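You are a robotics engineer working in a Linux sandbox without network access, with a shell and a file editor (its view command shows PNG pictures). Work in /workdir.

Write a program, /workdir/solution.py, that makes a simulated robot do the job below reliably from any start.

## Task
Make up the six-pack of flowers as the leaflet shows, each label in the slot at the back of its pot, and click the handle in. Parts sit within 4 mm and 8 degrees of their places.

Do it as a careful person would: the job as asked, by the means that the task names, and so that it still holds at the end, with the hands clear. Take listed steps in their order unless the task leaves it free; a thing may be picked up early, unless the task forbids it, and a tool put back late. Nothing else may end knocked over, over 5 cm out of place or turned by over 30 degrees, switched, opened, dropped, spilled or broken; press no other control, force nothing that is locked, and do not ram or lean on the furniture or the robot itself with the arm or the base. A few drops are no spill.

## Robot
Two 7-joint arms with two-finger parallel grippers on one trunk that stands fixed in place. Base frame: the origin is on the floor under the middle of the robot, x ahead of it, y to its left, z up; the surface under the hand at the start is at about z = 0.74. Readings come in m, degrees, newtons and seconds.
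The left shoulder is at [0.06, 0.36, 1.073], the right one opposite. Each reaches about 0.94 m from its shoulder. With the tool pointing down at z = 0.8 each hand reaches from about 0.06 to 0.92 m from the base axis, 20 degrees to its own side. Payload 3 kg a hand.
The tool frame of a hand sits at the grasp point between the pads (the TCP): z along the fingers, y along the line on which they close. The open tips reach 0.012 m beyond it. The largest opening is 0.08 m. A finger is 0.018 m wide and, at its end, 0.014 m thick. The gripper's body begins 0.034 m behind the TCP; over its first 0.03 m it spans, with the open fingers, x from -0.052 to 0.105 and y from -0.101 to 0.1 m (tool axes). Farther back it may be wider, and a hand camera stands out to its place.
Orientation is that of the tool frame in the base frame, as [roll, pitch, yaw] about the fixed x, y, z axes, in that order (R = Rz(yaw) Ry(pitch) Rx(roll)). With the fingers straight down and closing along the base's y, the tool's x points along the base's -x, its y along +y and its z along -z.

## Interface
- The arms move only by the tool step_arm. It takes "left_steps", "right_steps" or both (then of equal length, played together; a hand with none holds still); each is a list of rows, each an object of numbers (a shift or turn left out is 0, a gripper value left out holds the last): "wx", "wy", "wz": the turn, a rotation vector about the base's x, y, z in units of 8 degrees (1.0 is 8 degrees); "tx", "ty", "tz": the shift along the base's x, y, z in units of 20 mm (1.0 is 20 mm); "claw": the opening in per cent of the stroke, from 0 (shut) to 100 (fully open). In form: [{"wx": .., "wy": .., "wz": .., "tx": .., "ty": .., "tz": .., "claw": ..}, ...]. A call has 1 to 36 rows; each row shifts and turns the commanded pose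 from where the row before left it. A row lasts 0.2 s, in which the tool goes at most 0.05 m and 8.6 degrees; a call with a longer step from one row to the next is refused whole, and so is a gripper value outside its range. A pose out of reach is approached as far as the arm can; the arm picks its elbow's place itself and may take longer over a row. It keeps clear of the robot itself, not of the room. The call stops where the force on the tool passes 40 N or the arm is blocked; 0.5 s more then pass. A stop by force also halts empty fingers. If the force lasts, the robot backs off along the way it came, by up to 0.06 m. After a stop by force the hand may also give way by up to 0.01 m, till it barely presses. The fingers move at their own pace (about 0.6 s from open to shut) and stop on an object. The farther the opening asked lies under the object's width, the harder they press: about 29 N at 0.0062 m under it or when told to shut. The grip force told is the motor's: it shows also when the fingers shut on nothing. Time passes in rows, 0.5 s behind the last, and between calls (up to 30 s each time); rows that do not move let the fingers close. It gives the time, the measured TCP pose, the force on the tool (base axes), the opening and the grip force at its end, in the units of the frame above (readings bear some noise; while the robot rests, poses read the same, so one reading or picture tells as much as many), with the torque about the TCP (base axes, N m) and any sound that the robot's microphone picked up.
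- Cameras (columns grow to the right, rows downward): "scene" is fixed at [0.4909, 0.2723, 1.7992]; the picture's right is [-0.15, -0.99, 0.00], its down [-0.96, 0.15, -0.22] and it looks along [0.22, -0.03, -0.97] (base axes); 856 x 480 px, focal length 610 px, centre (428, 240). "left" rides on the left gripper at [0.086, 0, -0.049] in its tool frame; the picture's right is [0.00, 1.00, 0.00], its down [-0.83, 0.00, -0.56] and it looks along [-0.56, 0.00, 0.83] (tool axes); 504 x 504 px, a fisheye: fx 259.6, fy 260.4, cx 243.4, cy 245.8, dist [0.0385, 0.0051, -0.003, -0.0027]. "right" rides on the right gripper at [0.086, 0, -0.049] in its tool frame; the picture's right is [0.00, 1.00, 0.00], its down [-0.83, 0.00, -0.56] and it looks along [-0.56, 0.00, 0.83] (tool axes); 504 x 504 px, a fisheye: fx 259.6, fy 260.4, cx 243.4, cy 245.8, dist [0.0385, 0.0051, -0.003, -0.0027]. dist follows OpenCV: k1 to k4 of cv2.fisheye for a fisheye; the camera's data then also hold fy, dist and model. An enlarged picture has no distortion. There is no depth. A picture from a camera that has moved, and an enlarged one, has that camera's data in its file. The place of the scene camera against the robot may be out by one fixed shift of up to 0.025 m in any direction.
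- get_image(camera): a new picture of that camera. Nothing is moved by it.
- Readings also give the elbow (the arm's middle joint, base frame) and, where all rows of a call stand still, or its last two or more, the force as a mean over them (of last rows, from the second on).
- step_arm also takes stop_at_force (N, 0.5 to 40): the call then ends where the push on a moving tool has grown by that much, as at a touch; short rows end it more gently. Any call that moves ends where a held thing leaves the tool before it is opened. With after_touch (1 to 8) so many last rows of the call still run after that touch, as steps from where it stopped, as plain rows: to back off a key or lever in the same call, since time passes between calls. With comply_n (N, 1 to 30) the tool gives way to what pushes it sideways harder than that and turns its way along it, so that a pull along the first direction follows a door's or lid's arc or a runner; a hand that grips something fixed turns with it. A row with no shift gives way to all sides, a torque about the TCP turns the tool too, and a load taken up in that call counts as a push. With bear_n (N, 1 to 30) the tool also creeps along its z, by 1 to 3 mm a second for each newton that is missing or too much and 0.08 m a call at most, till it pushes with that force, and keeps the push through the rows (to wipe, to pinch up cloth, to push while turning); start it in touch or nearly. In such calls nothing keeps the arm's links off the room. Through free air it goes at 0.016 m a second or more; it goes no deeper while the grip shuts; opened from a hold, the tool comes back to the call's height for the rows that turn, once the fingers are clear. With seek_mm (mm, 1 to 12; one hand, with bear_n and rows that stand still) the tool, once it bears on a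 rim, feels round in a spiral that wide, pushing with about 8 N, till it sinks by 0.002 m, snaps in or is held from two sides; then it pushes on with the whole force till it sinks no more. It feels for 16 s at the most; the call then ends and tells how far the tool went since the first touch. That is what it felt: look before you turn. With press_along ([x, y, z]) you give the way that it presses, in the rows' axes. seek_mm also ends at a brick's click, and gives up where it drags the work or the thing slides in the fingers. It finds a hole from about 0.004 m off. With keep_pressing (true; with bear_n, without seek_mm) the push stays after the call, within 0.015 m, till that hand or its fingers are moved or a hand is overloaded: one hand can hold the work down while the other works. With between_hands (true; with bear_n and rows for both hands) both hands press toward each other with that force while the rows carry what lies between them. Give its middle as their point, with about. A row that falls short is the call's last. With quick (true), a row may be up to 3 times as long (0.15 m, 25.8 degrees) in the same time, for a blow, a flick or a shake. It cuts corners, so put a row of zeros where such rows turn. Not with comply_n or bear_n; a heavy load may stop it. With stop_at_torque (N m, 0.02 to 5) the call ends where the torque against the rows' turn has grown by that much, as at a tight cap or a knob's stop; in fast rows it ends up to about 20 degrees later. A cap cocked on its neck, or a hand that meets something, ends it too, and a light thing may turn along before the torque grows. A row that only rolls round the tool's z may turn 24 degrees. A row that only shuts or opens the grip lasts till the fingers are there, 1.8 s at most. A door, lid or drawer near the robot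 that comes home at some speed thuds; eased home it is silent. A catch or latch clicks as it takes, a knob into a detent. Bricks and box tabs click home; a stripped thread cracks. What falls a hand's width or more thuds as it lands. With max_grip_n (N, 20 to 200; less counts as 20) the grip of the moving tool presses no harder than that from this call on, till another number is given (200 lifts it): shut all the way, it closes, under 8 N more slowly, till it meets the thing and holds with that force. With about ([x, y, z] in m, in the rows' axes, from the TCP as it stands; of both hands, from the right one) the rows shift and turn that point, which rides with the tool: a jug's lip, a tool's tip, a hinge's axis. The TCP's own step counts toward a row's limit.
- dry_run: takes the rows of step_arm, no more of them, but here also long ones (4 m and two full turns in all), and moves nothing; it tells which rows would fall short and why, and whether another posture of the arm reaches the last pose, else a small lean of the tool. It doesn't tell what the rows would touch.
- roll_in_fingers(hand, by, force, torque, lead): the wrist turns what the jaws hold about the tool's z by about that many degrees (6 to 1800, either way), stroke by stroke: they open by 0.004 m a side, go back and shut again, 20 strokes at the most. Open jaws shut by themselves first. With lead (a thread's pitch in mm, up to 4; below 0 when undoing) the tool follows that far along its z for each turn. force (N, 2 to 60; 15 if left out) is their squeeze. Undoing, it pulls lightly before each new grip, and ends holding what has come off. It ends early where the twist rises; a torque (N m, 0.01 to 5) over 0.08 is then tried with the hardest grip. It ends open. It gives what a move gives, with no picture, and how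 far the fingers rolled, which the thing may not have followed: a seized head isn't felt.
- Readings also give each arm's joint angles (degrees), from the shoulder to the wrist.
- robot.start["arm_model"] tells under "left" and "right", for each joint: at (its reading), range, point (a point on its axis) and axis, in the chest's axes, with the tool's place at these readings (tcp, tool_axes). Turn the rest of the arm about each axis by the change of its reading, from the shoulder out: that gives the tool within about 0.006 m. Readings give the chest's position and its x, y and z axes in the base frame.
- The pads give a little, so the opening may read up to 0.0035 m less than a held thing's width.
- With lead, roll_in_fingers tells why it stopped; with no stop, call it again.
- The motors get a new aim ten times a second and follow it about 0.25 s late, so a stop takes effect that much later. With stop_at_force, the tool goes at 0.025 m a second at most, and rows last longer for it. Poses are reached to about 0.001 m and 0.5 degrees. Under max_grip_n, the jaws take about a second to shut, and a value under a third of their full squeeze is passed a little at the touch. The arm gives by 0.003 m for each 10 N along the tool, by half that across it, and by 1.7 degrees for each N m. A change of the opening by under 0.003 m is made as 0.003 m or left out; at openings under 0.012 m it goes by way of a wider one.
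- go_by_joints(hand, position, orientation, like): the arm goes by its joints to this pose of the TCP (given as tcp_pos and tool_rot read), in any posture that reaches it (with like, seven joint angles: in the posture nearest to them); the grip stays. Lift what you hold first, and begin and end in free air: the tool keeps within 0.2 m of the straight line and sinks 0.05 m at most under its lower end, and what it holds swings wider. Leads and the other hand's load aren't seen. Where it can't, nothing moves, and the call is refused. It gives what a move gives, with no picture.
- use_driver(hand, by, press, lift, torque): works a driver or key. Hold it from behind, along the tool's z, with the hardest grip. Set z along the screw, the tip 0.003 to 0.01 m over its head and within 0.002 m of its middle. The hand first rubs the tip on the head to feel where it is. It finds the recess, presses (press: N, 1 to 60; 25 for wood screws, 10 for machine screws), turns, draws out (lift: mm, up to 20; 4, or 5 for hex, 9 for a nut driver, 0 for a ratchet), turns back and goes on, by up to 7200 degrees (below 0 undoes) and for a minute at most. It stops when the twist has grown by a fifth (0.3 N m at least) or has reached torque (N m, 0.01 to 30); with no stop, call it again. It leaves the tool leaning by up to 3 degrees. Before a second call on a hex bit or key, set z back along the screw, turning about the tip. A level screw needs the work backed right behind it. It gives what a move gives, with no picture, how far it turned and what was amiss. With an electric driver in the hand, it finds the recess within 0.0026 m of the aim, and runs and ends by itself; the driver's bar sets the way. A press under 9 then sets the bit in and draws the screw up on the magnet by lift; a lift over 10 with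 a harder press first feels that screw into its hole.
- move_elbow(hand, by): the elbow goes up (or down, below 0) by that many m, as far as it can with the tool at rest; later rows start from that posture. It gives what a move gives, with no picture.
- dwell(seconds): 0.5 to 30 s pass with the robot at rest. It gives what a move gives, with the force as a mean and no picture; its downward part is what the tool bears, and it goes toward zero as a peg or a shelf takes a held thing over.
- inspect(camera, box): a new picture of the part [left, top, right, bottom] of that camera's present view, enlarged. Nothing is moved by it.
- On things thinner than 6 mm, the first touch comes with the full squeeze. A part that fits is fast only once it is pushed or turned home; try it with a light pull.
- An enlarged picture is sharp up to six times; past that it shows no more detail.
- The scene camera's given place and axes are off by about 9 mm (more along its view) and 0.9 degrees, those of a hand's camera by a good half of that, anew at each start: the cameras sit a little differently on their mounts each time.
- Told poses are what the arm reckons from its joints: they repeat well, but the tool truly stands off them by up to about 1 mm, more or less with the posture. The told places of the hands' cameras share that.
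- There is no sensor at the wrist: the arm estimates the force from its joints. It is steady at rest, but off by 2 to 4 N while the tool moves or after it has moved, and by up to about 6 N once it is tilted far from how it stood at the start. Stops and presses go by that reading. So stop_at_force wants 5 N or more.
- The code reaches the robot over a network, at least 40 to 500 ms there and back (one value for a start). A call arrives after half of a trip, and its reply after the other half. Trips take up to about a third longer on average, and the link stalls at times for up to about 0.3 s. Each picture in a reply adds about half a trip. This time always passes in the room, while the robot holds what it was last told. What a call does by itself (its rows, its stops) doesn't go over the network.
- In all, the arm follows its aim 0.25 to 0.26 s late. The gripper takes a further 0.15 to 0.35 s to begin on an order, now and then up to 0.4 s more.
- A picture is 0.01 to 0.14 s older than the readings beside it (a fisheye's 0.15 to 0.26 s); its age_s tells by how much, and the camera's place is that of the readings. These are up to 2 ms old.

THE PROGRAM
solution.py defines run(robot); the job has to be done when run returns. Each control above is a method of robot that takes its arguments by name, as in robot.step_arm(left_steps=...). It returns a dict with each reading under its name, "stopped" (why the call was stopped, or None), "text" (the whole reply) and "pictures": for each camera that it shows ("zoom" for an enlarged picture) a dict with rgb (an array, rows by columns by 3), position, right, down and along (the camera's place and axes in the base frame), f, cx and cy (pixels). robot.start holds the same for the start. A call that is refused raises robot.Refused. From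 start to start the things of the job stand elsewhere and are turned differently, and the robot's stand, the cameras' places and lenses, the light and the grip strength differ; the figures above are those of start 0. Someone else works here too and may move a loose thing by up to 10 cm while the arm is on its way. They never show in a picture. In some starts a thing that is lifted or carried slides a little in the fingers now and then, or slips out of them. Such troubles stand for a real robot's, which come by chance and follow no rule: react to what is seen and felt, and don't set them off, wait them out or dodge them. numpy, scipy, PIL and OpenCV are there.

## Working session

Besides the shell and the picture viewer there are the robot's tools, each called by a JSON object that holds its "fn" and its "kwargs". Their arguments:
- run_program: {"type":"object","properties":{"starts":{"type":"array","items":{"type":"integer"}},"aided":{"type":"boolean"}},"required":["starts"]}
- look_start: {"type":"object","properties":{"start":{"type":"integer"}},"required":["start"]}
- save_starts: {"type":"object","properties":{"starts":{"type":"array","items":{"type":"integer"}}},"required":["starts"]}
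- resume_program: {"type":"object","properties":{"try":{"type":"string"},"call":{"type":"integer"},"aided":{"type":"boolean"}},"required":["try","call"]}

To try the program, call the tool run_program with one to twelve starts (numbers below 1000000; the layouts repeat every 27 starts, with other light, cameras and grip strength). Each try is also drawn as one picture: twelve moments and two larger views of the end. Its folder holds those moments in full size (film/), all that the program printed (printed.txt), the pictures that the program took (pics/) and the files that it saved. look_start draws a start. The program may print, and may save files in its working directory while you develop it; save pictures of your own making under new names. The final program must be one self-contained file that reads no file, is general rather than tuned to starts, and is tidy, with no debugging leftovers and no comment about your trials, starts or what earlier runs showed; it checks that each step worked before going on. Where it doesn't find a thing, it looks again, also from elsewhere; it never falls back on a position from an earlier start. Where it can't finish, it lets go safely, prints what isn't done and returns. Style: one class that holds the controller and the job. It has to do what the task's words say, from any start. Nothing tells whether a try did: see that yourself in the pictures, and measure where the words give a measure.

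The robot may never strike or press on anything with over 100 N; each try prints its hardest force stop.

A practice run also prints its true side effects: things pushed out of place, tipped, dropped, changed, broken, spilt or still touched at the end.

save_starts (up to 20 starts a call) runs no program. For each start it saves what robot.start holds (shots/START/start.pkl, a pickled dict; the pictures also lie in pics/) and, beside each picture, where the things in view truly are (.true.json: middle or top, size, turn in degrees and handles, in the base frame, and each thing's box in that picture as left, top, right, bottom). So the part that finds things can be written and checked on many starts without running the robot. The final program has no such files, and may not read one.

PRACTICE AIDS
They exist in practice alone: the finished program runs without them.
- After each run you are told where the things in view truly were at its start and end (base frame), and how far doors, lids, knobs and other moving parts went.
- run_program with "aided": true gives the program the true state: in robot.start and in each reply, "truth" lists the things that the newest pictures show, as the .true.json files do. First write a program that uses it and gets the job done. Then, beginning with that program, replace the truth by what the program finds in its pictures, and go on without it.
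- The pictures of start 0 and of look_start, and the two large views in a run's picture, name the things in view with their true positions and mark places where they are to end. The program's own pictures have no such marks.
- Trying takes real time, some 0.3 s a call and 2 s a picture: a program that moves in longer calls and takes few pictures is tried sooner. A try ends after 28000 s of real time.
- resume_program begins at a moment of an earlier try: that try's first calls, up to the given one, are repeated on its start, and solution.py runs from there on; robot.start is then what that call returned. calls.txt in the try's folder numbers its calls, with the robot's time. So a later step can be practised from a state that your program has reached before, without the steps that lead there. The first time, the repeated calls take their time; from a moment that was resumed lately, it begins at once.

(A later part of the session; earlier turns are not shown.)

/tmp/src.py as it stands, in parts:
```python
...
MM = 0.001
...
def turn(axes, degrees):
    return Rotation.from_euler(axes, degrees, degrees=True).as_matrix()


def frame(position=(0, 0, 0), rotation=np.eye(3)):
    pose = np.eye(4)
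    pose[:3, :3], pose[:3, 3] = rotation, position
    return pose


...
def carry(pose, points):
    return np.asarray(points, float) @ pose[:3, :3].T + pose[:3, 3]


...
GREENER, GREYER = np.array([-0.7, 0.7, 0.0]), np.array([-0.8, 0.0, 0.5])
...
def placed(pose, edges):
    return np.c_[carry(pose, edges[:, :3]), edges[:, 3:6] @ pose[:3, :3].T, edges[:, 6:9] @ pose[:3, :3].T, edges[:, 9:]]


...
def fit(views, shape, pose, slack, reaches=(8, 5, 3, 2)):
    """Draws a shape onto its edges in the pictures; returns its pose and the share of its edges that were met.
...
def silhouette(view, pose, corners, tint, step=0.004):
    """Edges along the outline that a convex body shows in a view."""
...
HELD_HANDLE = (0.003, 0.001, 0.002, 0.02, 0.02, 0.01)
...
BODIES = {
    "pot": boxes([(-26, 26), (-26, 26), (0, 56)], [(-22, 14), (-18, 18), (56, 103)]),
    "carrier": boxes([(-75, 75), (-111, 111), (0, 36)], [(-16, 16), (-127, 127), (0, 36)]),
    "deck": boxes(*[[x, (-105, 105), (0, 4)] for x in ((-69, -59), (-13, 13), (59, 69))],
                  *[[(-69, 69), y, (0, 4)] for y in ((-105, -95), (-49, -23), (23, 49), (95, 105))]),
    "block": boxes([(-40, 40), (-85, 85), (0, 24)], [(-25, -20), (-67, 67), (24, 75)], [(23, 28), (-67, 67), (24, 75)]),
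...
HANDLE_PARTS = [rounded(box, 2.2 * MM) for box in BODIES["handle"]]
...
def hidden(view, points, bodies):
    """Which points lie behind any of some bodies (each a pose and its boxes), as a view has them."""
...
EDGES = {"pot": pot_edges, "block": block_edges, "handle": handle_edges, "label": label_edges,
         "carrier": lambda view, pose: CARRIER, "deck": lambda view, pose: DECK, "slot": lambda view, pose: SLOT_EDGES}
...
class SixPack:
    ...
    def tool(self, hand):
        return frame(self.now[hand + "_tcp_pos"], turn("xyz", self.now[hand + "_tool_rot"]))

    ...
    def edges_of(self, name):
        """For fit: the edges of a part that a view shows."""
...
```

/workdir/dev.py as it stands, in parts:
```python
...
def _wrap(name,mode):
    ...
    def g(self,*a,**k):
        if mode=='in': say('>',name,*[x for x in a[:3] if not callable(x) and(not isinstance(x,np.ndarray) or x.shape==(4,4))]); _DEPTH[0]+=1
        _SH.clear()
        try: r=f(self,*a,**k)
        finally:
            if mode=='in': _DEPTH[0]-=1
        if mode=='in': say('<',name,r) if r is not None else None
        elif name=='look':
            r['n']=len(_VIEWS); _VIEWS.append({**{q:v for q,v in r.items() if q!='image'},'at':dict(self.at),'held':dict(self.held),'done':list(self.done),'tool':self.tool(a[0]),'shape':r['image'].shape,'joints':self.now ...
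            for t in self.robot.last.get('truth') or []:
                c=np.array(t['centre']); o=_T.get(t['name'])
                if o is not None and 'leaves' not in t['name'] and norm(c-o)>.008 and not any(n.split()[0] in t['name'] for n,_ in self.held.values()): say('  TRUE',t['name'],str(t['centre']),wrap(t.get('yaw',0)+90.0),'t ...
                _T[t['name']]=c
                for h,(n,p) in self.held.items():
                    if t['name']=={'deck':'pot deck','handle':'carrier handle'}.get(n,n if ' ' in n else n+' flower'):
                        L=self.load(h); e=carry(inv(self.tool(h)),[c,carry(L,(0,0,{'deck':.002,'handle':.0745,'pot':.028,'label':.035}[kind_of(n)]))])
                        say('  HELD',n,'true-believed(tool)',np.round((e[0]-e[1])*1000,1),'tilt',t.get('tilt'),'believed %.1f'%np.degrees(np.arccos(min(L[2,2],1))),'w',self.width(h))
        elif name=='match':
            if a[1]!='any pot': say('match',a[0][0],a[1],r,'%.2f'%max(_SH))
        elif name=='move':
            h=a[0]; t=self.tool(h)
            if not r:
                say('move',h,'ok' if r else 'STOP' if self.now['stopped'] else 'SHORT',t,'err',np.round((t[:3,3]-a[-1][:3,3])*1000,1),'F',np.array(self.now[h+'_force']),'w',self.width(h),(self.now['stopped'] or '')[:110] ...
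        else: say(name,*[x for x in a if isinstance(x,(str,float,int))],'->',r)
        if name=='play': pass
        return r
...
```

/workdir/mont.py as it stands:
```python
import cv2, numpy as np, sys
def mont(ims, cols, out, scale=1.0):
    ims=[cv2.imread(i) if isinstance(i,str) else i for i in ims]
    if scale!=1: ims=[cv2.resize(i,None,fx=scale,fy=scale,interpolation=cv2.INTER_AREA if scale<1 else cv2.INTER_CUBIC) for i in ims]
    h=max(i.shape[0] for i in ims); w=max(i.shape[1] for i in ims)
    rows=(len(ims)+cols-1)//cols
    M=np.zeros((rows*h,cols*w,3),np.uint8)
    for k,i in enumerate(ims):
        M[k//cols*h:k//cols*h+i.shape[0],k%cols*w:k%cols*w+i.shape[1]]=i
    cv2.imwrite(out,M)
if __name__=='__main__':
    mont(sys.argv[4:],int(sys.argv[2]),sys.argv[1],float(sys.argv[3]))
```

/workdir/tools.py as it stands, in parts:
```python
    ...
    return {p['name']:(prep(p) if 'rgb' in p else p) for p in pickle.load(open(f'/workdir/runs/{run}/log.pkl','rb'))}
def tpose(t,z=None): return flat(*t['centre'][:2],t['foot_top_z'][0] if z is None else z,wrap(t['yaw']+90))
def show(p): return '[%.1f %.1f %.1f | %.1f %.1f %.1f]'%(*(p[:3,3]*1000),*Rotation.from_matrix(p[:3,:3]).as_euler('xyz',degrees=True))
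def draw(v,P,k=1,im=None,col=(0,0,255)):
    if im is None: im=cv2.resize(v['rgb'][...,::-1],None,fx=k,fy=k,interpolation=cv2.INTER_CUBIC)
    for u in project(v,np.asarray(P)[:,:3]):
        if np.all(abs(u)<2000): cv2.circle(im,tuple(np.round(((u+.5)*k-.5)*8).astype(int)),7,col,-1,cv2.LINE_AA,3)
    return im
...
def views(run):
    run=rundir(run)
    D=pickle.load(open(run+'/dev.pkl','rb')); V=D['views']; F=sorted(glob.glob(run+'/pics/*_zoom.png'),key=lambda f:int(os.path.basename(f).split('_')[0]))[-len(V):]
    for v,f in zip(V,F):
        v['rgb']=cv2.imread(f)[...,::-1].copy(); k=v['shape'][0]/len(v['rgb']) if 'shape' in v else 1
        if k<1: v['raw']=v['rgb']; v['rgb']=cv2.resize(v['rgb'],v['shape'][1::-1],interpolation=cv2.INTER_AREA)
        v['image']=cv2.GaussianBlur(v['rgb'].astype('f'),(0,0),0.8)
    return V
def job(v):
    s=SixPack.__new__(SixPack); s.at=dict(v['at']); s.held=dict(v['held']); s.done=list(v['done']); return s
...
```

```bash
cd /workdir && cat runs/025_start66/trace.txt | cut -c1-130
```

```text
  2 match v0 pink [842.7 -0.7 740.1|0.0 -0.0 -8.8] 0.90
  5 claw left 0 -> 0.0519
  7 [839.0 30.3 839.8|-179.9 -49.9 -8.5] 0.0519 216.1
  8 [838.7 59.6 839.8|-179.9 -49.9 -8.5] 0.0519 217.6
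  9 TEXT stopped in row 4 (left hand): the held thing left the tool; the commanded pose is now the measured one
  9 move left STOP [838.6 29.3 839.7|-179.9 -49.9 -8.5] err [-0.1 -0.3 -0.1] F [ 1.2 -0.4  0.6] w 0.0438 4 (left hand): the held t
  9 [838.6 29.3 839.7|-179.9 -49.9 -8.5] 0.0438 219.2
 11 T pink flower [0.768, 0.023, 0.763] 12 83
 11 end (deck yellow purple) {left[9.5 -2.5 5.2|-0.3 0.0 0.1] right[1.9 -2.4 0.2|-0.4 -0.2 0.1]} clock 220.4
```

```bash
cd /workdir && cat > t16.py <<'E'
from tools import *
V=views('023:61')
for i in (80,81,82,84,86,88):
    for t in V[i]['truth'] or []:
        if t['name']=='carrier handle': print(i,{k:v for k,v in t.items() if k in('centre','yaw','tilt','foot_top_z','size')}, show(V[i]['bodies']['handle'][0]))
vs=V[86:88]; s=job(vs[0]); tool=vs[0]['tool']; g0=V[82]['held']['left'][1]; ims=[]
def full(view,pose):
    rows=[]
    for k,part in enumerate(HANDLE_PARTS):
        e=silhouette(view,pose,part,GREENER,.003); rows.append(e[~hidden(view,carry(pose,e[:,:3]),[(pose,np.delete(BODIES['handle'],k,0))])])
    e=np.vstack(rows); return e[(e[:,2]>.146)|(abs(e[:,1])<.11)|(e[:,2]<.134)]
for nm,E in (('far',handle_edges),('all',full)):
    EDGES['handle']=E; R=[]; ed=s.edges_of('handle'); pv=inv(g0)
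    for sw in (-4,-2,0,2,4):
      for x in (-6,-3,0,3,6):
        for z in (-4,0,4):
            p,sh=fit(vs,lambda v,p:placed(inv(pv),ed(v,p@inv(pv))),tool@frame((x*MM,0,z*MM),turn('y',sw)),HELD_HANDLE); R.append((sh,show(inv(tool)@p),p@inv(pv)))
    R.sort(key=lambda r:-r[0])
    for r in R[:30:6]: print(nm,'%.2f'%r[0],r[1],show(r[2]))
    ims+=[cv2.resize(draw(v,carry(R[0][2],ed(v,R[0][2])[:,:3]),2),(500,500)) for v in vs]
mont(ims[2:],2,'v/a.png',1)
E
python3 t16.py
```

```text
80 {'centre': [0.809, 0.51, 0.819], 'size': [0.242, 0.018, 0.149], 'yaw': -78.0, 'tilt': 0, 'foot_top_z': [0.745, 0.894]} [808.3 510.5 745.0 | 0.0 -0.0 12.0]
81 {'centre': [0.809, 0.51, 0.819], 'size': [0.242, 0.018, 0.149], 'yaw': -78.0, 'tilt': 0, 'foot_top_z': [0.745, 0.894]} [808.3 510.5 745.0 | 0.0 -0.0 12.0]
82 {'centre': [0.717, 0.2, 0.866], 'size': [0.242, 0.018, 0.149], 'yaw': -107.0, 'tilt': 0, 'foot_top_z': [0.791, 0.94]} [714.7 198.9 791.7 | -1.0 0.1 -17.7]
84 {'centre': [0.716, 0.202, 0.855], 'size': [0.242, 0.018, 0.149], 'yaw': -107.0, 'tilt': 1, 'foot_top_z': [0.778, 0.932]} [719.2 203.5 776.7 | 2.6 -0.8 -16.4]
86 {'centre': [0.714, 0.204, 0.859], 'size': [0.242, 0.018, 0.149], 'yaw': -108.0, 'tilt': 2, 'foot_top_z': [0.782, 0.937]} [713.9 200.7 780.8 | -0.5 0.2 -17.5]
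88 {'centre': [0.712, 0.205, 0.869], 'size': [0.242, 0.018, 0.149], 'yaw': -109.0, 'tilt': 3, 'foot_top_z': [0.791, 0.947]} [711.5 203.4 790.0 | 0.0 1.5 -17.4]
far 0.69 [-5.3 -0.5 3.2 | -0.6 2.1 -0.4] [714.1 200.4 781.7 | 0.3 -0.0 -17.3]
far 0.61 [-1.7 -0.3 3.6 | -0.5 1.4 -0.3] [714.8 202.5 781.3 | -0.3 0.2 -17.7]
far 0.59 [-0.6 -0.0 -0.0 | 0.0 -0.2 -0.1] [711.8 201.2 784.7 | -1.6 0.6 -18.5]
far 0.54 [4.9 0.5 -3.2 | 0.5 -2.3 0.3] [710.1 203.0 787.8 | -3.4 1.1 -19.8]
far 0.45 [3.3 -0.1 -4.2 | 0.9 -3.6 -0.0] [706.7 199.0 788.9 | -4.7 1.4 -20.0]
all 0.70 [4.6 0.1 2.3 | 0.6 -1.9 -0.5] [711.7 202.1 782.7 | -3.3 1.2 -18.9]
all 0.68 [-0.1 0.5 0.1 | -0.1 0.3 -0.0] [713.2 202.5 784.8 | -1.2 0.5 -18.3]
all 0.66 [-1.2 0.7 -0.8 | -0.3 0.7 0.1] [713.3 202.3 785.7 | -0.8 0.3 -18.2]
all 0.65 [-0.7 1.0 -2.4 | 0.0 -0.3 -0.1] [711.7 200.8 787.3 | -1.8 0.6 -18.5]
all 0.54 [1.6 -0.5 4.9 | -0.6 1.7 0.3] [716.9 206.5 779.9 | 0.2 -0.0 -18.0]
```

View /workdir/v/a.png

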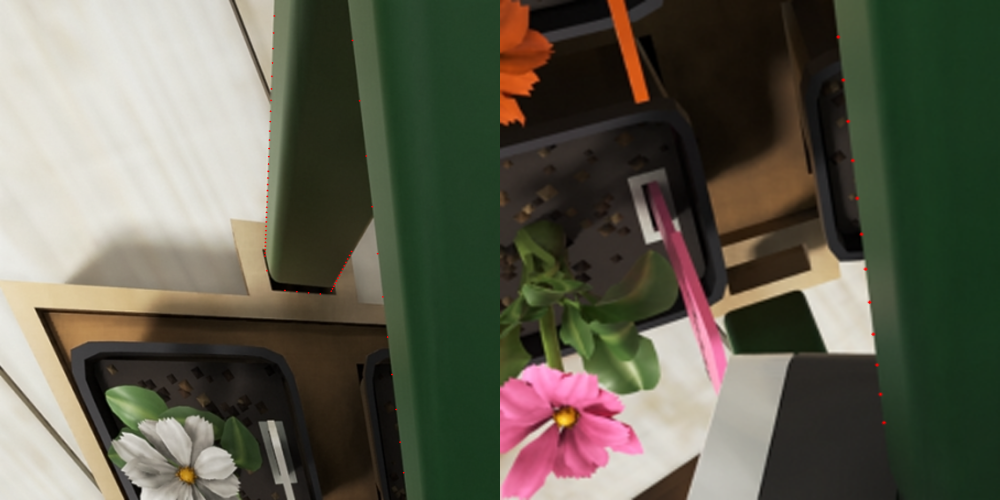

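```bash
cd /workdir && wc -l src/*.py && cat src/a_geom.py src/b_see.py
```

```text
   69 src/a_geom.py
  154 src/b_see.py
  292 src/c_parts.py
  122 src/d_arm.py
   89 src/e_plan.py
  164 src/f_look.py
  342 src/g_job.py
 1232 total
"""Makes up the six-pack of flowers: deck, pots, labels and handle, in the leaflet's order."""
from contextlib import suppress

import cv2
import numpy as np
from numpy.linalg import inv, norm
from scipy.optimize import least_squares
from scipy.spatial.transform import Rotation

MM = 0.001
TABLE = 0.74
SIDE = {"left": 1, "right": -1}
OTHER = {"left": "right", "right": "left"}
SHOULDER = {hand: np.array([0.06, 0.36 * side, 1.073]) for hand, side in SIDE.items()}
UP = np.array([0.0, 0.0, 1.0])
DOWN = np.diag([-1.0, 1.0, -1.0])


def turn(axes, degrees):
    return Rotation.from_euler(axes, degrees, degrees=True).as_matrix()


def frame(position=(0, 0, 0), rotation=np.eye(3)):
    pose = np.eye(4)
    pose[:3, :3], pose[:3, 3] = rotation, position
    return pose


def flat(x, y, z, yaw=0.0):
    return frame((x, y, z), turn("z", yaw))


def nudge(six):
    return frame(six[:3], Rotation.from_rotvec(six[3:]).as_matrix())


def shifted(pose, by):
    return frame(by) @ pose


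def carry(pose, points):
    return np.asarray(points, float) @ pose[:3, :3].T + pose[:3, 3]


def heading(pose):
    return np.degrees(np.arctan2(pose[1, 0], pose[0, 0]))


def wrap(angle, period=360.0):
    return (angle + period / 2) % period - period / 2


def rotvec(rotation):
    return Rotation.from_matrix(rotation).as_rotvec(degrees=True)


def gap(a, b):
    return norm(a[:3, 3] - b[:3, 3])


def hand_axes(spin=0.0, lean=0.0, toward=0.0):
    """Fingers down, spun about the vertical, then leant so that they point out toward a heading."""
    return turn("z", toward) @ turn("y", -lean) @ turn("z", spin - toward) @ DOWN


def ring(centre, radius, count=12):
    angles = np.linspace(0, 2 * np.pi, count, endpoint=False)
    return np.asarray(centre) + radius * np.c_[np.cos(angles), np.sin(angles), 0 * angles]


# An edge is a row: its place, the way along it, the way across it into the outline,
# and how the colour changes on that way (zeros: either way).
ANY, DARKER, LIGHTER = np.zeros(3), -np.ones(3) / 3, np.ones(3) / 3
GREENER, GREYER = np.array([-0.7, 0.7, 0.0]), np.array([-0.8, 0.0, 0.5])


def oblong(half_x, half_y, x=0.0, y=0.0):
    return [(x - half_x, y - half_y), (x + half_x, y - half_y), (x + half_x, y + half_y), (x - half_x, y + half_y)]


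def outline(corners, z, tint, step=6.0, trim=0.1, closed=True):
    """Edges along a level outline, given anticlockwise in millimetres."""
    corners, rows = np.array(corners, float), []
    for a, b in list(zip(corners, np.roll(corners, -1, 0)))[:None if closed else -1]:
        dx, dy = (b - a) / norm(b - a)
        for share in np.linspace(trim, 1 - trim, max(2, round(norm(b - a) / step))):
            rows.append([*(a + share * (b - a)) * MM, z * MM, dx, dy, 0, -dy, dx, 0, *tint])
    return np.array(rows)


def placed(pose, edges):
    return np.c_[carry(pose, edges[:, :3]), edges[:, 3:6] @ pose[:3, :3].T, edges[:, 6:9] @ pose[:3, :3].T, edges[:, 9:]]


def project(view, points):
    local = carry(inv(view["pose"]), points)
    return local[..., :2] / np.maximum(local[..., 2:], 1e-3) * view["f"] + view["centre"]


def sample(image, pixels):
    pixels = np.clip(pixels, -9, 9999).astype(np.float32)
    return cv2.remap(image, pixels[..., 0], pixels[..., 1], cv2.INTER_LINEAR, borderMode=cv2.BORDER_REPLICATE)


def inside(view, pixels):
    return ((pixels > 2) & (pixels < np.array(view["image"].shape[1::-1]) - 3)).all(-1)


def contrast(change, tint):
    """How far a change of colour is of the expected kind."""
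    return np.where(tint.any(-1), (change * tint).sum(-1), norm(change, axis=-1) / 3 ** 0.5)


def trace(view, edges, reach):
    """For each edge the nearest clear step in the picture: its pixel, the way across it and its weight."""
    at = project(view, edges[:, :3])
    along = project(view, edges[:, :3] + 1e-4 * edges[:, 3:6]) - at
    along /= norm(along, axis=1, keepdims=True) + 1e-12
    across = np.c_[-along[:, 1], along[:, 0]]
    across *= np.sign(((project(view, edges[:, :3] + 1e-4 * edges[:, 6:9]) - at) * across).sum(1, keepdims=True))
    steps = np.arange(-reach - 1, reach + 1.01, 0.5)
    line = at[:, None] + steps[None, :, None] * across[:, None]
    profile = sum(sample(view["image"], line + k * along[:, None]) for k in (-1.5, 0, 1.5)) / 3
    strength = contrast(profile[:, 2:] - profile[:, :-2], edges[:, None, 9:])
    before, middle, after, steps = strength[:, :-2], strength[:, 1:-1], strength[:, 2:], steps[2:-2]
    peaks = middle * (middle >= after) * (middle > before)
    pick = np.arange(len(edges)), np.argmax(peaks * np.exp(-0.5 * (steps / reach) ** 2), axis=1)
    bend = np.minimum(before[pick] - 2 * middle[pick] + after[pick], -1e-6)
    offset = steps[pick[1]] + 0.5 * np.clip(0.5 * (before[pick] - after[pick]) / bend, -1, 1)
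    return at + offset[:, None] * across, across, np.clip((peaks[pick] - 1.5) / 4, 0, 1) * inside(view, at)


def fit(views, shape, pose, slack, reaches=(8, 5, 3, 2)):
    """Draws a shape onto its edges in the pictures; returns its pose and the share of its edges that were met.

    The shape gives the edges that a view shows of it at a pose; slack is the freedom along and about its axes.
    """
    slack, change = np.asarray(slack, float), np.zeros(6)
    for reach in reaches:
        traced = []
        for view in views:
            edges = shape(view, pose @ nudge(change * slack))
            if len(edges):
                traced.append((view, edges[:, :3], *trace(view, placed(pose @ nudge(change * slack), edges), reach)))
        if not traced:
            return pose, 0.0
        weight = np.concatenate([item[4] for item in traced])

        def misses(change):
            moved = pose @ nudge(change * slack)
            return np.concatenate([((project(view, carry(moved, points)) - found) * across).sum(1)
                                   for view, points, found, across, _ in traced])

        miss = misses(change)
        slope = np.column_stack([(misses(change + 1e-3 * unit) - miss) / 1e-3 for unit in np.eye(6)])
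        step = np.zeros(6)
        for width in (reach, reach / 2, reach / 4, reach / 4):
            trust = weight / (1 + ((miss + slope @ step) / width) ** 2) ** 2
            step = -np.linalg.solve(slope.T * trust @ slope + np.eye(6), slope.T * trust @ miss + change)
        change = change + step
    return pose @ nudge(change * slack), float(np.mean((abs(misses(change)) < 1.0) * np.minimum(2 * weight, 1)))


def plan_view(view, centre, radius, cell):
    """The picture laid on the level plane through a centre: the grid's points and their colours."""
    steps = np.arange(-radius, radius, cell)
    grid = centre + np.stack([*np.meshgrid(steps, steps, indexing="ij"), np.zeros((len(steps),) * 2)], axis=-1)
    pixels = project(view, grid)
    blur = max(0.4 * norm(pixels[len(steps) // 2, len(steps) // 2] - pixels[len(steps) // 2, len(steps) // 2 + 1]), 0.1)
    return grid, sample(cv2.GaussianBlur(view["image"], (0, 0), blur), pixels), inside(view, pixels)


def scan(view, edges, centre, radius, yaws, cell=0.002, keep=3):
    """The likeliest poses of a level outline whose origin lies within a radius of a centre, at its height."""
    height = edges[0, 2]
    margin = int(norm(edges[:, :2], axis=1).max() / cell) + 2
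    grid, colours, shown = plan_view(view, centre + height * UP, radius + margin * cell, cell)
    slope_x, slope_y = np.gradient(np.log(colours + 10), axis=(0, 1))
    size = len(grid) - 2 * margin
    kinds, kind_of = np.unique(edges[:, 6:].round(2) + 0.0, axis=0, return_inverse=True)
    scores = np.zeros((len(yaws), size, size), np.float32)
    for score, yaw in zip(scores, yaws):
        offsets = np.round(edges[:, :3] @ turn("z", yaw).T / cell).astype(int) + margin
        for index, kind in enumerate(kinds):
            x, y, _ = turn("z", yaw) @ kind[:3]
            response = contrast(x * slope_x + y * slope_y, kind[3:]) - 1.5 * contrast(y * slope_x - x * slope_y, ANY)
            response = cv2.dilate((np.clip(response / 0.06, 0, 1) * shown).astype(np.float32), np.ones((3, 3)))
            for i, j, _ in offsets[kind_of.ravel() == index]:
                score += response[i:i + size, j:j + size]
    scores = np.array([cv2.GaussianBlur(score, (0, 0), 1.0) for score in scores])
    poses, near = [], round(0.012 / cell)
    for _ in range(keep):
        k, i, j = np.unravel_index(scores.argmax(), scores.shape)
        poses.append(flat(*grid[i + margin, j + margin] - height * UP, yaws[k]))
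        scores[:, max(i - near, 0):i + near, max(j - near, 0):j + near] = 0
    return poses


def silhouette(view, pose, corners, tint, step=0.004):
    """Edges along the outline that a convex body shows in a view."""
    hull = corners[cv2.convexHull(project(view, carry(pose, corners)).astype(np.float32), returnPoints=False)[:, 0]]
    rows = []
    for a, b in zip(hull, np.roll(hull, -1, 0)):
        count = int(norm(b - a) / step)
        for share in (np.arange(count) + 0.5) / max(count, 1):
            point = a + share * (b - a)
            rows.append([*point, *(b - a) / norm(b - a), *(corners.mean(0) - point) * 20, *tint])
    return np.reshape(rows, (-1, 12))


def table_white(image):
    """The table's colour in a picture that shows mostly table."""
    colours = image[::4, ::4].reshape(-1, 3)
    low, high = np.percentile(colours.sum(1), (45, 90))
    colours = colours[(colours.sum(1) >= low) & (colours.sum(1) <= high)]
    warmth = colours[:, 0] / colours[:, 2]
    return np.median(colours[abs(warmth / np.median(warmth) - 1) < 0.1], axis=0)


def tints(view, points):
    """The colours at some points, with the table taken for white."""
    return sample(view["image"], project(view, points)[None])[0] / view["white"]
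```

```bash
cd /workdir && cat src/c_parts.py
```

```text
def both_ends(edges):
    return np.vstack([edges, placed(flat(0, 0, 0, 180), edges)])


def rounded_square(half, z):
    side = np.array([[half, -0.77 * half, z], [half, 0.77 * half, z], [0.93 * half, 0.93 * half, z]]) * MM
    return np.vstack([side @ turn("z", angle).T for angle in (0, 90, 180, 270)])


def rounded(box, radius):
    """Points on the corners of a box whose edges are rounded."""
    ways = np.array([(x, y, z) for x in range(3) for y in range(3) for z in range(3)][1:], float)
    ways = np.unique((ways / norm(ways, axis=1, keepdims=True)).round(6), axis=0)
    signs = np.array([(x, y, z) for x in (-1, 1) for y in (-1, 1) for z in (-1, 1)])[:, None]
    return (box.mean(0) + signs * ((box[1] - box[0]) / 2 + radius * (ways - 1))).reshape(-1, 3)


def boxes(*spans):
    """Boxes as low and high corners, from their spans along x, y and z in millimetres."""
    return np.sort(np.array(spans, float), axis=2).transpose(0, 2, 1) * MM


# The parts' own axes: origin under the middle, x to the back, y to the left.
LUGS = both_ends(np.vstack([outline(oblong(9.4, 4.4, 0, 117), 36, DARKER, 3, 0.2),
                            outline([(16, 111), (16, 127), (-16, 127), (-16, 111)], 36, ANY, 6, 0.2, False)]))
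CARRIER = np.vstack([outline(oblong(70, 106), 36, DARKER), outline(oblong(75, 111), 36, ANY, 9), LUGS])
ROWS = (("purple", "yellow", "red"), ("pink", "orange", "white"))
HOLES = {colour: (x, y) for row, x in zip(ROWS, (36, -36)) for colour, y in zip(row, (-72, 0, 72))}
DECK_HOLES = np.vstack([outline(oblong(23.2, 23.2, *hole), 4, ANY, 8, 0.2) for hole in HOLES.values()])
DECK = np.vstack([outline(oblong(69, 105), 4, ANY, 12), DECK_HOLES])
DECK_CORNERS = np.c_[oblong(0.069, 0.105), np.zeros(4)]
POT = np.vstack([rounded_square(26, 56), rounded_square(26, 51), rounded_square(19, 0)])
POT_RIM = outline(oblong(26, 26), 56, DARKER, 6, 0.18)
SLOT = flat(16.2 * MM, 0, 51 * MM)
SLOT_EDGES = np.vstack([outline(oblong(3.4, 8.5), 0, LIGHTER, 1.5, 0.15), outline(oblong(1.3, 6.1), 0, DARKER, 1.5, 0.2)])
POT_MOUTH = np.vstack([outline(oblong(24, 24), 56, DARKER, 4, 0.15), placed(SLOT, SLOT_EDGES[::2])])
BLOOM = np.array([-4, 0, 99]) * MM
BLOCK = np.array([(x, y, z) for x, y in oblong(40, 85) for z in (0, 24)]) * MM
BLOCK_TOP = outline(oblong(40, 85), 24, DARKER, 8)
BLOCK_SLOTS = [flat(x * MM, y * MM, 5 * MM) for x in (-24, 24) for y in (55, 0, -55)]
STAKE, HEAD = (np.array([(x, side * y, z) for x in (-0.8, 0.8) for side in (1, -1) for y, z in profile]) * MM
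               for profile in (((2.5, 0), (5.6, 7), (5.6, 40)), ((5.6, 40), (12, 44), (12, 68), (10, 70))))
HEAD_FACE = np.array([(0, y, z) for y in (-7, -3.5, 0, 3.5, 7) for z in (48, 52, 56, 60, 64)]) * MM
HANDLE_TOP = outline(oblong(9, 121), 149, GREENER, 6)
HANDLE_ENDS = np.array([(0, 117, 0), (0, -117, 0)]) * MM
HUES = {"red": 2, "orange": 20, "yellow": 46, "purple": 264, "pink": 334}
DECK_SEAT, POT_SEAT, HANDLE_SEAT, SOCKET_TOP, SLOT_DEPTH = 0.029, 0.005, 0.005, 0.036, 0.022
GRIP_WIDTHS = {"deck": 0.0245, "pot": 0.052, "label": 0.001, "handle": 0.0175}

# How free a pose is in a fit: of a thing that stands on the table, one that is propped up, and one in the hand.
LEVEL = (0.005, 0.005, 1e-4, 1e-4, 1e-4, 0.15)
STEADY = (0.002, 0.002, 1e-4, 1e-4, 1e-4, 0.004)
PROPPED = (0.005, 0.005, 0.002, 0.01, 0.01, 0.1)
FREE = (0.005, 0.005, 0.005, 0.1, 0.1, 0.1)
SLOT_SLACK = (0.003, 0.003, 0.0003, 0.001, 0.001, 0.05)
HELD_LABEL = (0.001, 0.0005, 0.0001, 0.001, 0.003, 0.003)
SET_LABEL = (0.0005, 0.001, 0.003, 0.05, 0.02, 0.02)
HELD_HANDLE = (0.003, 0.001, 0.002, 0.02, 0.02, 0.01)
IN_PADS = (0.002, 0.0005, 0.002, 0.003, 0.02, 0.005)
YAWS = np.arange(-60, 61, 3)
SCANS = {"carrier": (CARRIER, 0, LEVEL), "deck": (DECK, 0.016, PROPPED),
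         "block": (BLOCK_TOP, 0, LEVEL), "handle": (HANDLE_TOP, HANDLE_SEAT, LEVEL)}
# The share of its edges that a part must show where it is expected; searching, it must show more.
LEAST_SHARE = {"carrier": 0.35, "deck": 0.4, "block": 0.45, "handle": 0.4, "pot": 0.35, "slot": 0.6, "label": 0.4}
SURE_SHARE = {"carrier": 0.65, "deck": 0.55, "block": 0.5, "handle": 0.45, "pot": 0.3}

# Rough bodies, for keeping clear of things and for telling what hides what.
BODIES = {
    "pot": boxes([(-26, 26), (-26, 26), (0, 56)], [(-22, 14), (-18, 18), (56, 103)]),
    "carrier": boxes([(-75, 75), (-111, 111), (0, 36)], [(-16, 16), (-127, 127), (0, 36)]),
    "deck": boxes(*[[x, (-105, 105), (0, 4)] for x in ((-69, -59), (-13, 13), (59, 69))],
                  *[[(-69, 69), y, (0, 4)] for y in ((-105, -95), (-49, -23), (23, 49), (95, 105))]),
    "block": boxes([(-40, 40), (-85, 85), (0, 24)], [(-25, -20), (-67, 67), (24, 75)], [(23, 28), (-67, 67), (24, 75)]),
    "handle": boxes([(-9, 9), (-121, 121), (138, 149)], [(-9, 9), (113, 121), (0, 138)], [(-9, 9), (-121, -113), (0, 138)]),
    "label": boxes([(-0.2, 0.2), (-4.5, 4.5), (1.5, 42)], [(-0.2, 0.2), (-11, 11), (42, 69)]),
    "stand": boxes([(-25, 25), (-140, 140), (-5, 18)]),
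}
HANDLE_PARTS = [rounded(box, 2.2 * MM) for box in BODIES["handle"]]


def hand_body(opening):
    half = opening / MM / 2
    fingers = [[(-9.5, 9.5), (side * half, side * (half + thick)), z]
               for side in (1, -1) for thick, z in ((14.5, (-6.5, 12)), (20, (-15, -6.5)), (26, (-34, -15)))]
    palm = [[(-thick, thick), (-102, 102), z] for thick, z in ((19.5, (-45, -34)), (24, (-70, -45)), (30, (-100, -70)))]
    return boxes(*palm, [(-52, 0), (-16, 16), (-85, -49)], [(20, 105), (-22, 22), (-85, -47)],
                 [(-45, 45), (-45, 45), (-220, -95)], *fingers)


CAMERA_BOX = 4


def skin(body):
    """Points over the tops and halfway down the sides of a body's boxes."""
    points = []
    for low, high in body:
        xs, ys = (np.linspace(a, b, int((b - a) / 0.013) + 2) for a, b in zip(low[:2], high[:2]))
        points += [(x, y, z) for x in xs for y in ys for z in (high[2], (low[2] + high[2]) / 2)
                   if z == high[2] or x in xs[[0, -1]] or y in ys[[0, -1]]]
    return np.array(points)


SKINS = {kind: skin(body) for kind, body in BODIES.items()}
SKINS["pot"] = np.vstack([skin(BODIES["pot"][:1])] + [ring((BLOOM[0], 0, z * MM), radius * MM)
                                                       for radius, z in ((14, 72), (14, 86), (8, 93), (8, 102))])


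def kind_of(name):
    return "pot" if name in HOLES else name.split()[-1]


def clearances(pose, body, points):
    """How far each point is from a body, up to 2 cm."""
    local, room = carry(inv(pose), points), np.full(len(points), 0.02)
    close = np.flatnonzero(((local > body.min((0, 1)) - 0.02) & (local < body.max((0, 1)) + 0.02)).all(1))
    beyond = np.maximum(np.maximum(body[:, :1] - local[close], local[close] - body[:, 1:]), 0)
    room[close] = np.minimum(np.sqrt((beyond ** 2).sum(-1).min(0)), 0.02)
    return room


def tightness(room):
    """The cost of passing a thing with so little room, counted in moves."""
    return np.where(room > 0.0003, 5 * np.exp(-room / 0.0025), np.inf)


def lean_and_spin(hand, pose):
    """A tool's orientation as a lean (rotation vector) after a spin, counted about the middle of the wrist's range."""
    axis = np.cross(-UP, pose[:3, 2])
    lean = axis / max(norm(axis), 1e-9) * np.arccos(np.clip(-pose[2, 2], -1, 1))
    spin = heading(Rotation.from_rotvec(-lean).as_matrix() @ pose[:3, :3] @ DOWN)
    return lean, wrap(spin + 70 * SIDE[hand]) - 70 * SIDE[hand]


def wrist_of(hand, pose):
    """Where the wrist is from the shoulder, for a pose of the tool."""
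    axis = pose[:3, 2]
    arm = pose[:3, 3] - 0.2074 * axis - SHOULDER[hand]
    across = arm - arm @ axis * axis
    return arm - 0.088 * across / norm(across)


def stretch(hand, pose):
    """The share of its length that the arm needs for a pose of its tool; over 1 where it can't take the pose."""
    wrist = wrist_of(hand, pose)
    share = norm(wrist) / 0.7185
    if not 0.35 < share < 1:
        return 2.0
    twist = lean_and_spin(hand, pose)[1] - np.degrees(np.arctan2(wrist[1], wrist[0])) + 57 * SIDE[hand]
    return share if abs(twist) < 156 else 2.0


def cramped(hand, pose):
    """Whether a pose needs the upper arm nearly upright, where the shoulder may swing right round."""
    wrist = wrist_of(hand, pose)
    return np.hypot(norm(wrist[:2]) - 0.15, wrist[2] - 0.29) < 0.393


def pot_grips():
    """Tool poses in a pot's axes, with their costs; the first quarter come from the front.

    The hand leans away from the plant, so that the palm passes it, and has its camera on top.
    """
    grips = []
    for side in (0, 90, -90, 180):
        for lean, cost in ((20, 0.4), (25, 0.1), (30, 0), (35, 0.02), (40, 0.06), (45, 0.12), (50, 0.25), (55, 0.5)):
            palm_edge = 19.5 * np.cos(np.radians(lean)) - 34 * np.sin(np.radians(lean))
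            least = max(palm_edge + 11 + 4 * np.cos(np.radians(side)), 7)
            for ahead, height in ((least, 55), (least, 59), (min(least + 6, 23), 55), (min(least + 6, 23), 59)):
                pose = flat(0, 0, 0, side) @ frame((-ahead * MM, 0, height * MM), hand_axes(180, lean))
                grips.append((pose, cost + 0.15 * (height > 55) + 0.2 * (side != 0) + 0.04 * (ahead - least)))
    return map(np.array, zip(*grips))


POT_GRIPS, POT_GRIP_COSTS = pot_grips()
# The leans let the hand's camera see past the deck's end, and past the handle's bar to both legs' ends.
DECK_GRIP = frame((0, 0.003, 0.006), hand_axes(-90, 18, 90))
HANDLE_GRIP = frame((0, 0, 0.1435), hand_axes(-90, 25))
LABEL_GRIPS = [frame((0, 0, (73 + 0.07 * lean) * MM), hand_axes(-90, lean, -90)) for lean in range(0, 40, 5)]


def above(grasp, height):
    """Where a leaning hand comes from: above the grasp and a little behind it."""
    return shifted(grasp, height * (UP - 0.3 * grasp[:3, 2] * (1, 1, 0)))


def hidden(view, points, bodies):
    """Which points lie behind any of some bodies (each a pose and its boxes), as a view has them."""
    behind = np.zeros(len(points), bool)
    for pose, body in bodies:
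        eye = carry(inv(pose), view["pose"][:3, 3])
        grown = body + np.array([-1.5, 1.5])[:, None] * MM
        crossings = (grown[:, :, None] - eye) / (carry(inv(pose), points) - eye + 1e-12)
        enter, leave = crossings.min(1).max(-1), crossings.max(1).min(-1)
        behind |= ((enter < leave) & (enter > 0) & (enter < 0.97)).any(0)
    return behind


def colour_of(tint):
    """The flower colour that a tint is, or None."""
    hue, saturation, value = cv2.cvtColor(np.float32([[tint]]), cv2.COLOR_RGB2HSV)[0, 0]
    if saturation < 0.22:
        return "white" if value > 0.4 else None
    colour = min(HUES, key=lambda name: abs(wrap(hue - HUES[name])))
    return colour if abs(wrap(hue - HUES[colour])) < 22 and value > 0.25 else None


def pot_edges(view, pose):
    if view["f"] / gap(view["pose"], pose) < 1500:
        return silhouette(view, pose, POT, DARKER, 0.003)
    return np.vstack([silhouette(view, pose, POT, GREYER, 0.003), POT_MOUTH])


def block_edges(view, pose):
    edges = silhouette(view, pose, BLOCK, DARKER, 0.006)
    return edges[~hidden(view, carry(pose, edges[:, :3]), [(pose, BODIES["block"][1:])])]


def handle_edges(view, pose):
    rows, step = [], np.clip(12 * gap(view["pose"], pose) / view["f"], 0.002, 0.006)
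    for k, part in enumerate(HANDLE_PARTS):
        edges = silhouette(view, pose, part, GREENER, step)
        rows.append(edges[~hidden(view, carry(pose, edges[:, :3]), [(pose, np.delete(BODIES["handle"], k, 0))])])
    edges = np.vstack(rows)
    edges = edges[(edges[:, 2] > 0.146) | (abs(edges[:, 1]) < 0.11) | (edges[:, 2] < 0.134)]
    return edges[norm(carry(inv(view["pose"]) @ pose, edges[:, :3]), axis=1) > 0.08]


def label_edges(view, pose):
    stake, head = (silhouette(view, pose, part, ANY, 0.0015) for part in (STAKE, HEAD))
    edges = np.vstack([stake[stake[:, 2] < 0.0395], head[head[:, 2] > 0.0405]])
    return edges[carry(pose, edges[:, :3])[:, 2] > TABLE + POT_SEAT + SLOT[2, 3]]


EDGES = {"pot": pot_edges, "block": block_edges, "handle": handle_edges, "label": label_edges,
         "carrier": lambda view, pose: CARRIER, "deck": lambda view, pose: DECK, "slot": lambda view, pose: SLOT_EDGES}


def commonest_colour(view, points):
    """The flower colour that most of some points have, or None."""
    colours = [colour_of(tint) for tint in tints(view, points)]
    colour = max(HOLES, key=colours.count)
    return colour if colours.count(colour) > len(colours) / 2 else None


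def flower_on(view, pot):
    """The colour of the flower, if a black pot with one stands at a pose."""
    red, green, blue = np.median(tints(view, carry(pot, POT_RIM[:, :3] * (0.93, 0.93, 1))), axis=0)
    if max(red, green, blue) > 0.55 or red - blue > 0.17:
        return None
    return commonest_colour(view, carry(pot, np.vstack([ring(BLOOM, 0.005), ring(BLOOM, 0.008)])))


def coloured_like(view, name, pose):
    """Whether the top of a part at a pose has that part's colour."""
    if name not in ("block", "handle"):
        return True
    points = carry(pose, SCANS[name][0][:, :3] * ((0.8, 0.9, 1) if name == "block" else (0.4, 0.9, 1)))
    red, green, blue = tints(view, points)[inside(view, project(view, points))].T
    fitting = (red > 1.2 * green) & (green > blue) if name == "block" else green > 1.3 * red
    return fitting.sum() >= 0.6 * len(fitting)


def bare(view, spot):
    """Whether a view shows the table's own colour all round a spot."""
    points = np.vstack([ring(spot, 0.02), ring(spot, 0.04)])
    red, _, blue = tints(view, points).T + 1e-3
    return np.mean(inside(view, project(view, points)) & (abs(np.log(blue / red) + 0.05) < 0.1) & (red > 0.45)) > 0.85


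def between(hand, start, goal, pace):
    """The poses on the straight way to a goal, a row apart."""
    a, b = (np.r_[pose[:3, 3], *lean_and_spin(hand, pose)] for pose in (start, goal))
    angle = np.degrees(norm(b[3:6] - a[3:6])) + abs(b[6] - a[6])
    return [frame(at[:3], Rotation.from_rotvec(at[3:6]).as_matrix() @ turn("z", at[6]) @ DOWN)
            for at in np.linspace(a, b, 1 + int(np.ceil(max(gap(start, goal) / pace, angle / 7.5, 1))))[1:]]


def reachable(hand, pose):
    """A pose in free air, drawn toward the shoulder or away from it as far as the arm needs."""
    way = (pose[:3, 3] - SHOULDER[hand]) * (1, 1, 0) * (1 if cramped(hand, pose) else -1)
    drawn = (shifted(pose, share * way) for share in np.arange(0, 0.8, 0.005))
    return next((other for other in drawn if stretch(hand, other) < 0.995 and not cramped(hand, other)), pose)


def raised(pose, height):
    return shifted(pose, max(height - pose[2, 3], 0) * UP)


def near(place, pose, distance, degrees):
    return pose is not None and gap(place, pose) < distance and norm(rotvec(place[:3, :3].T @ pose[:3, :3])) < degrees
```

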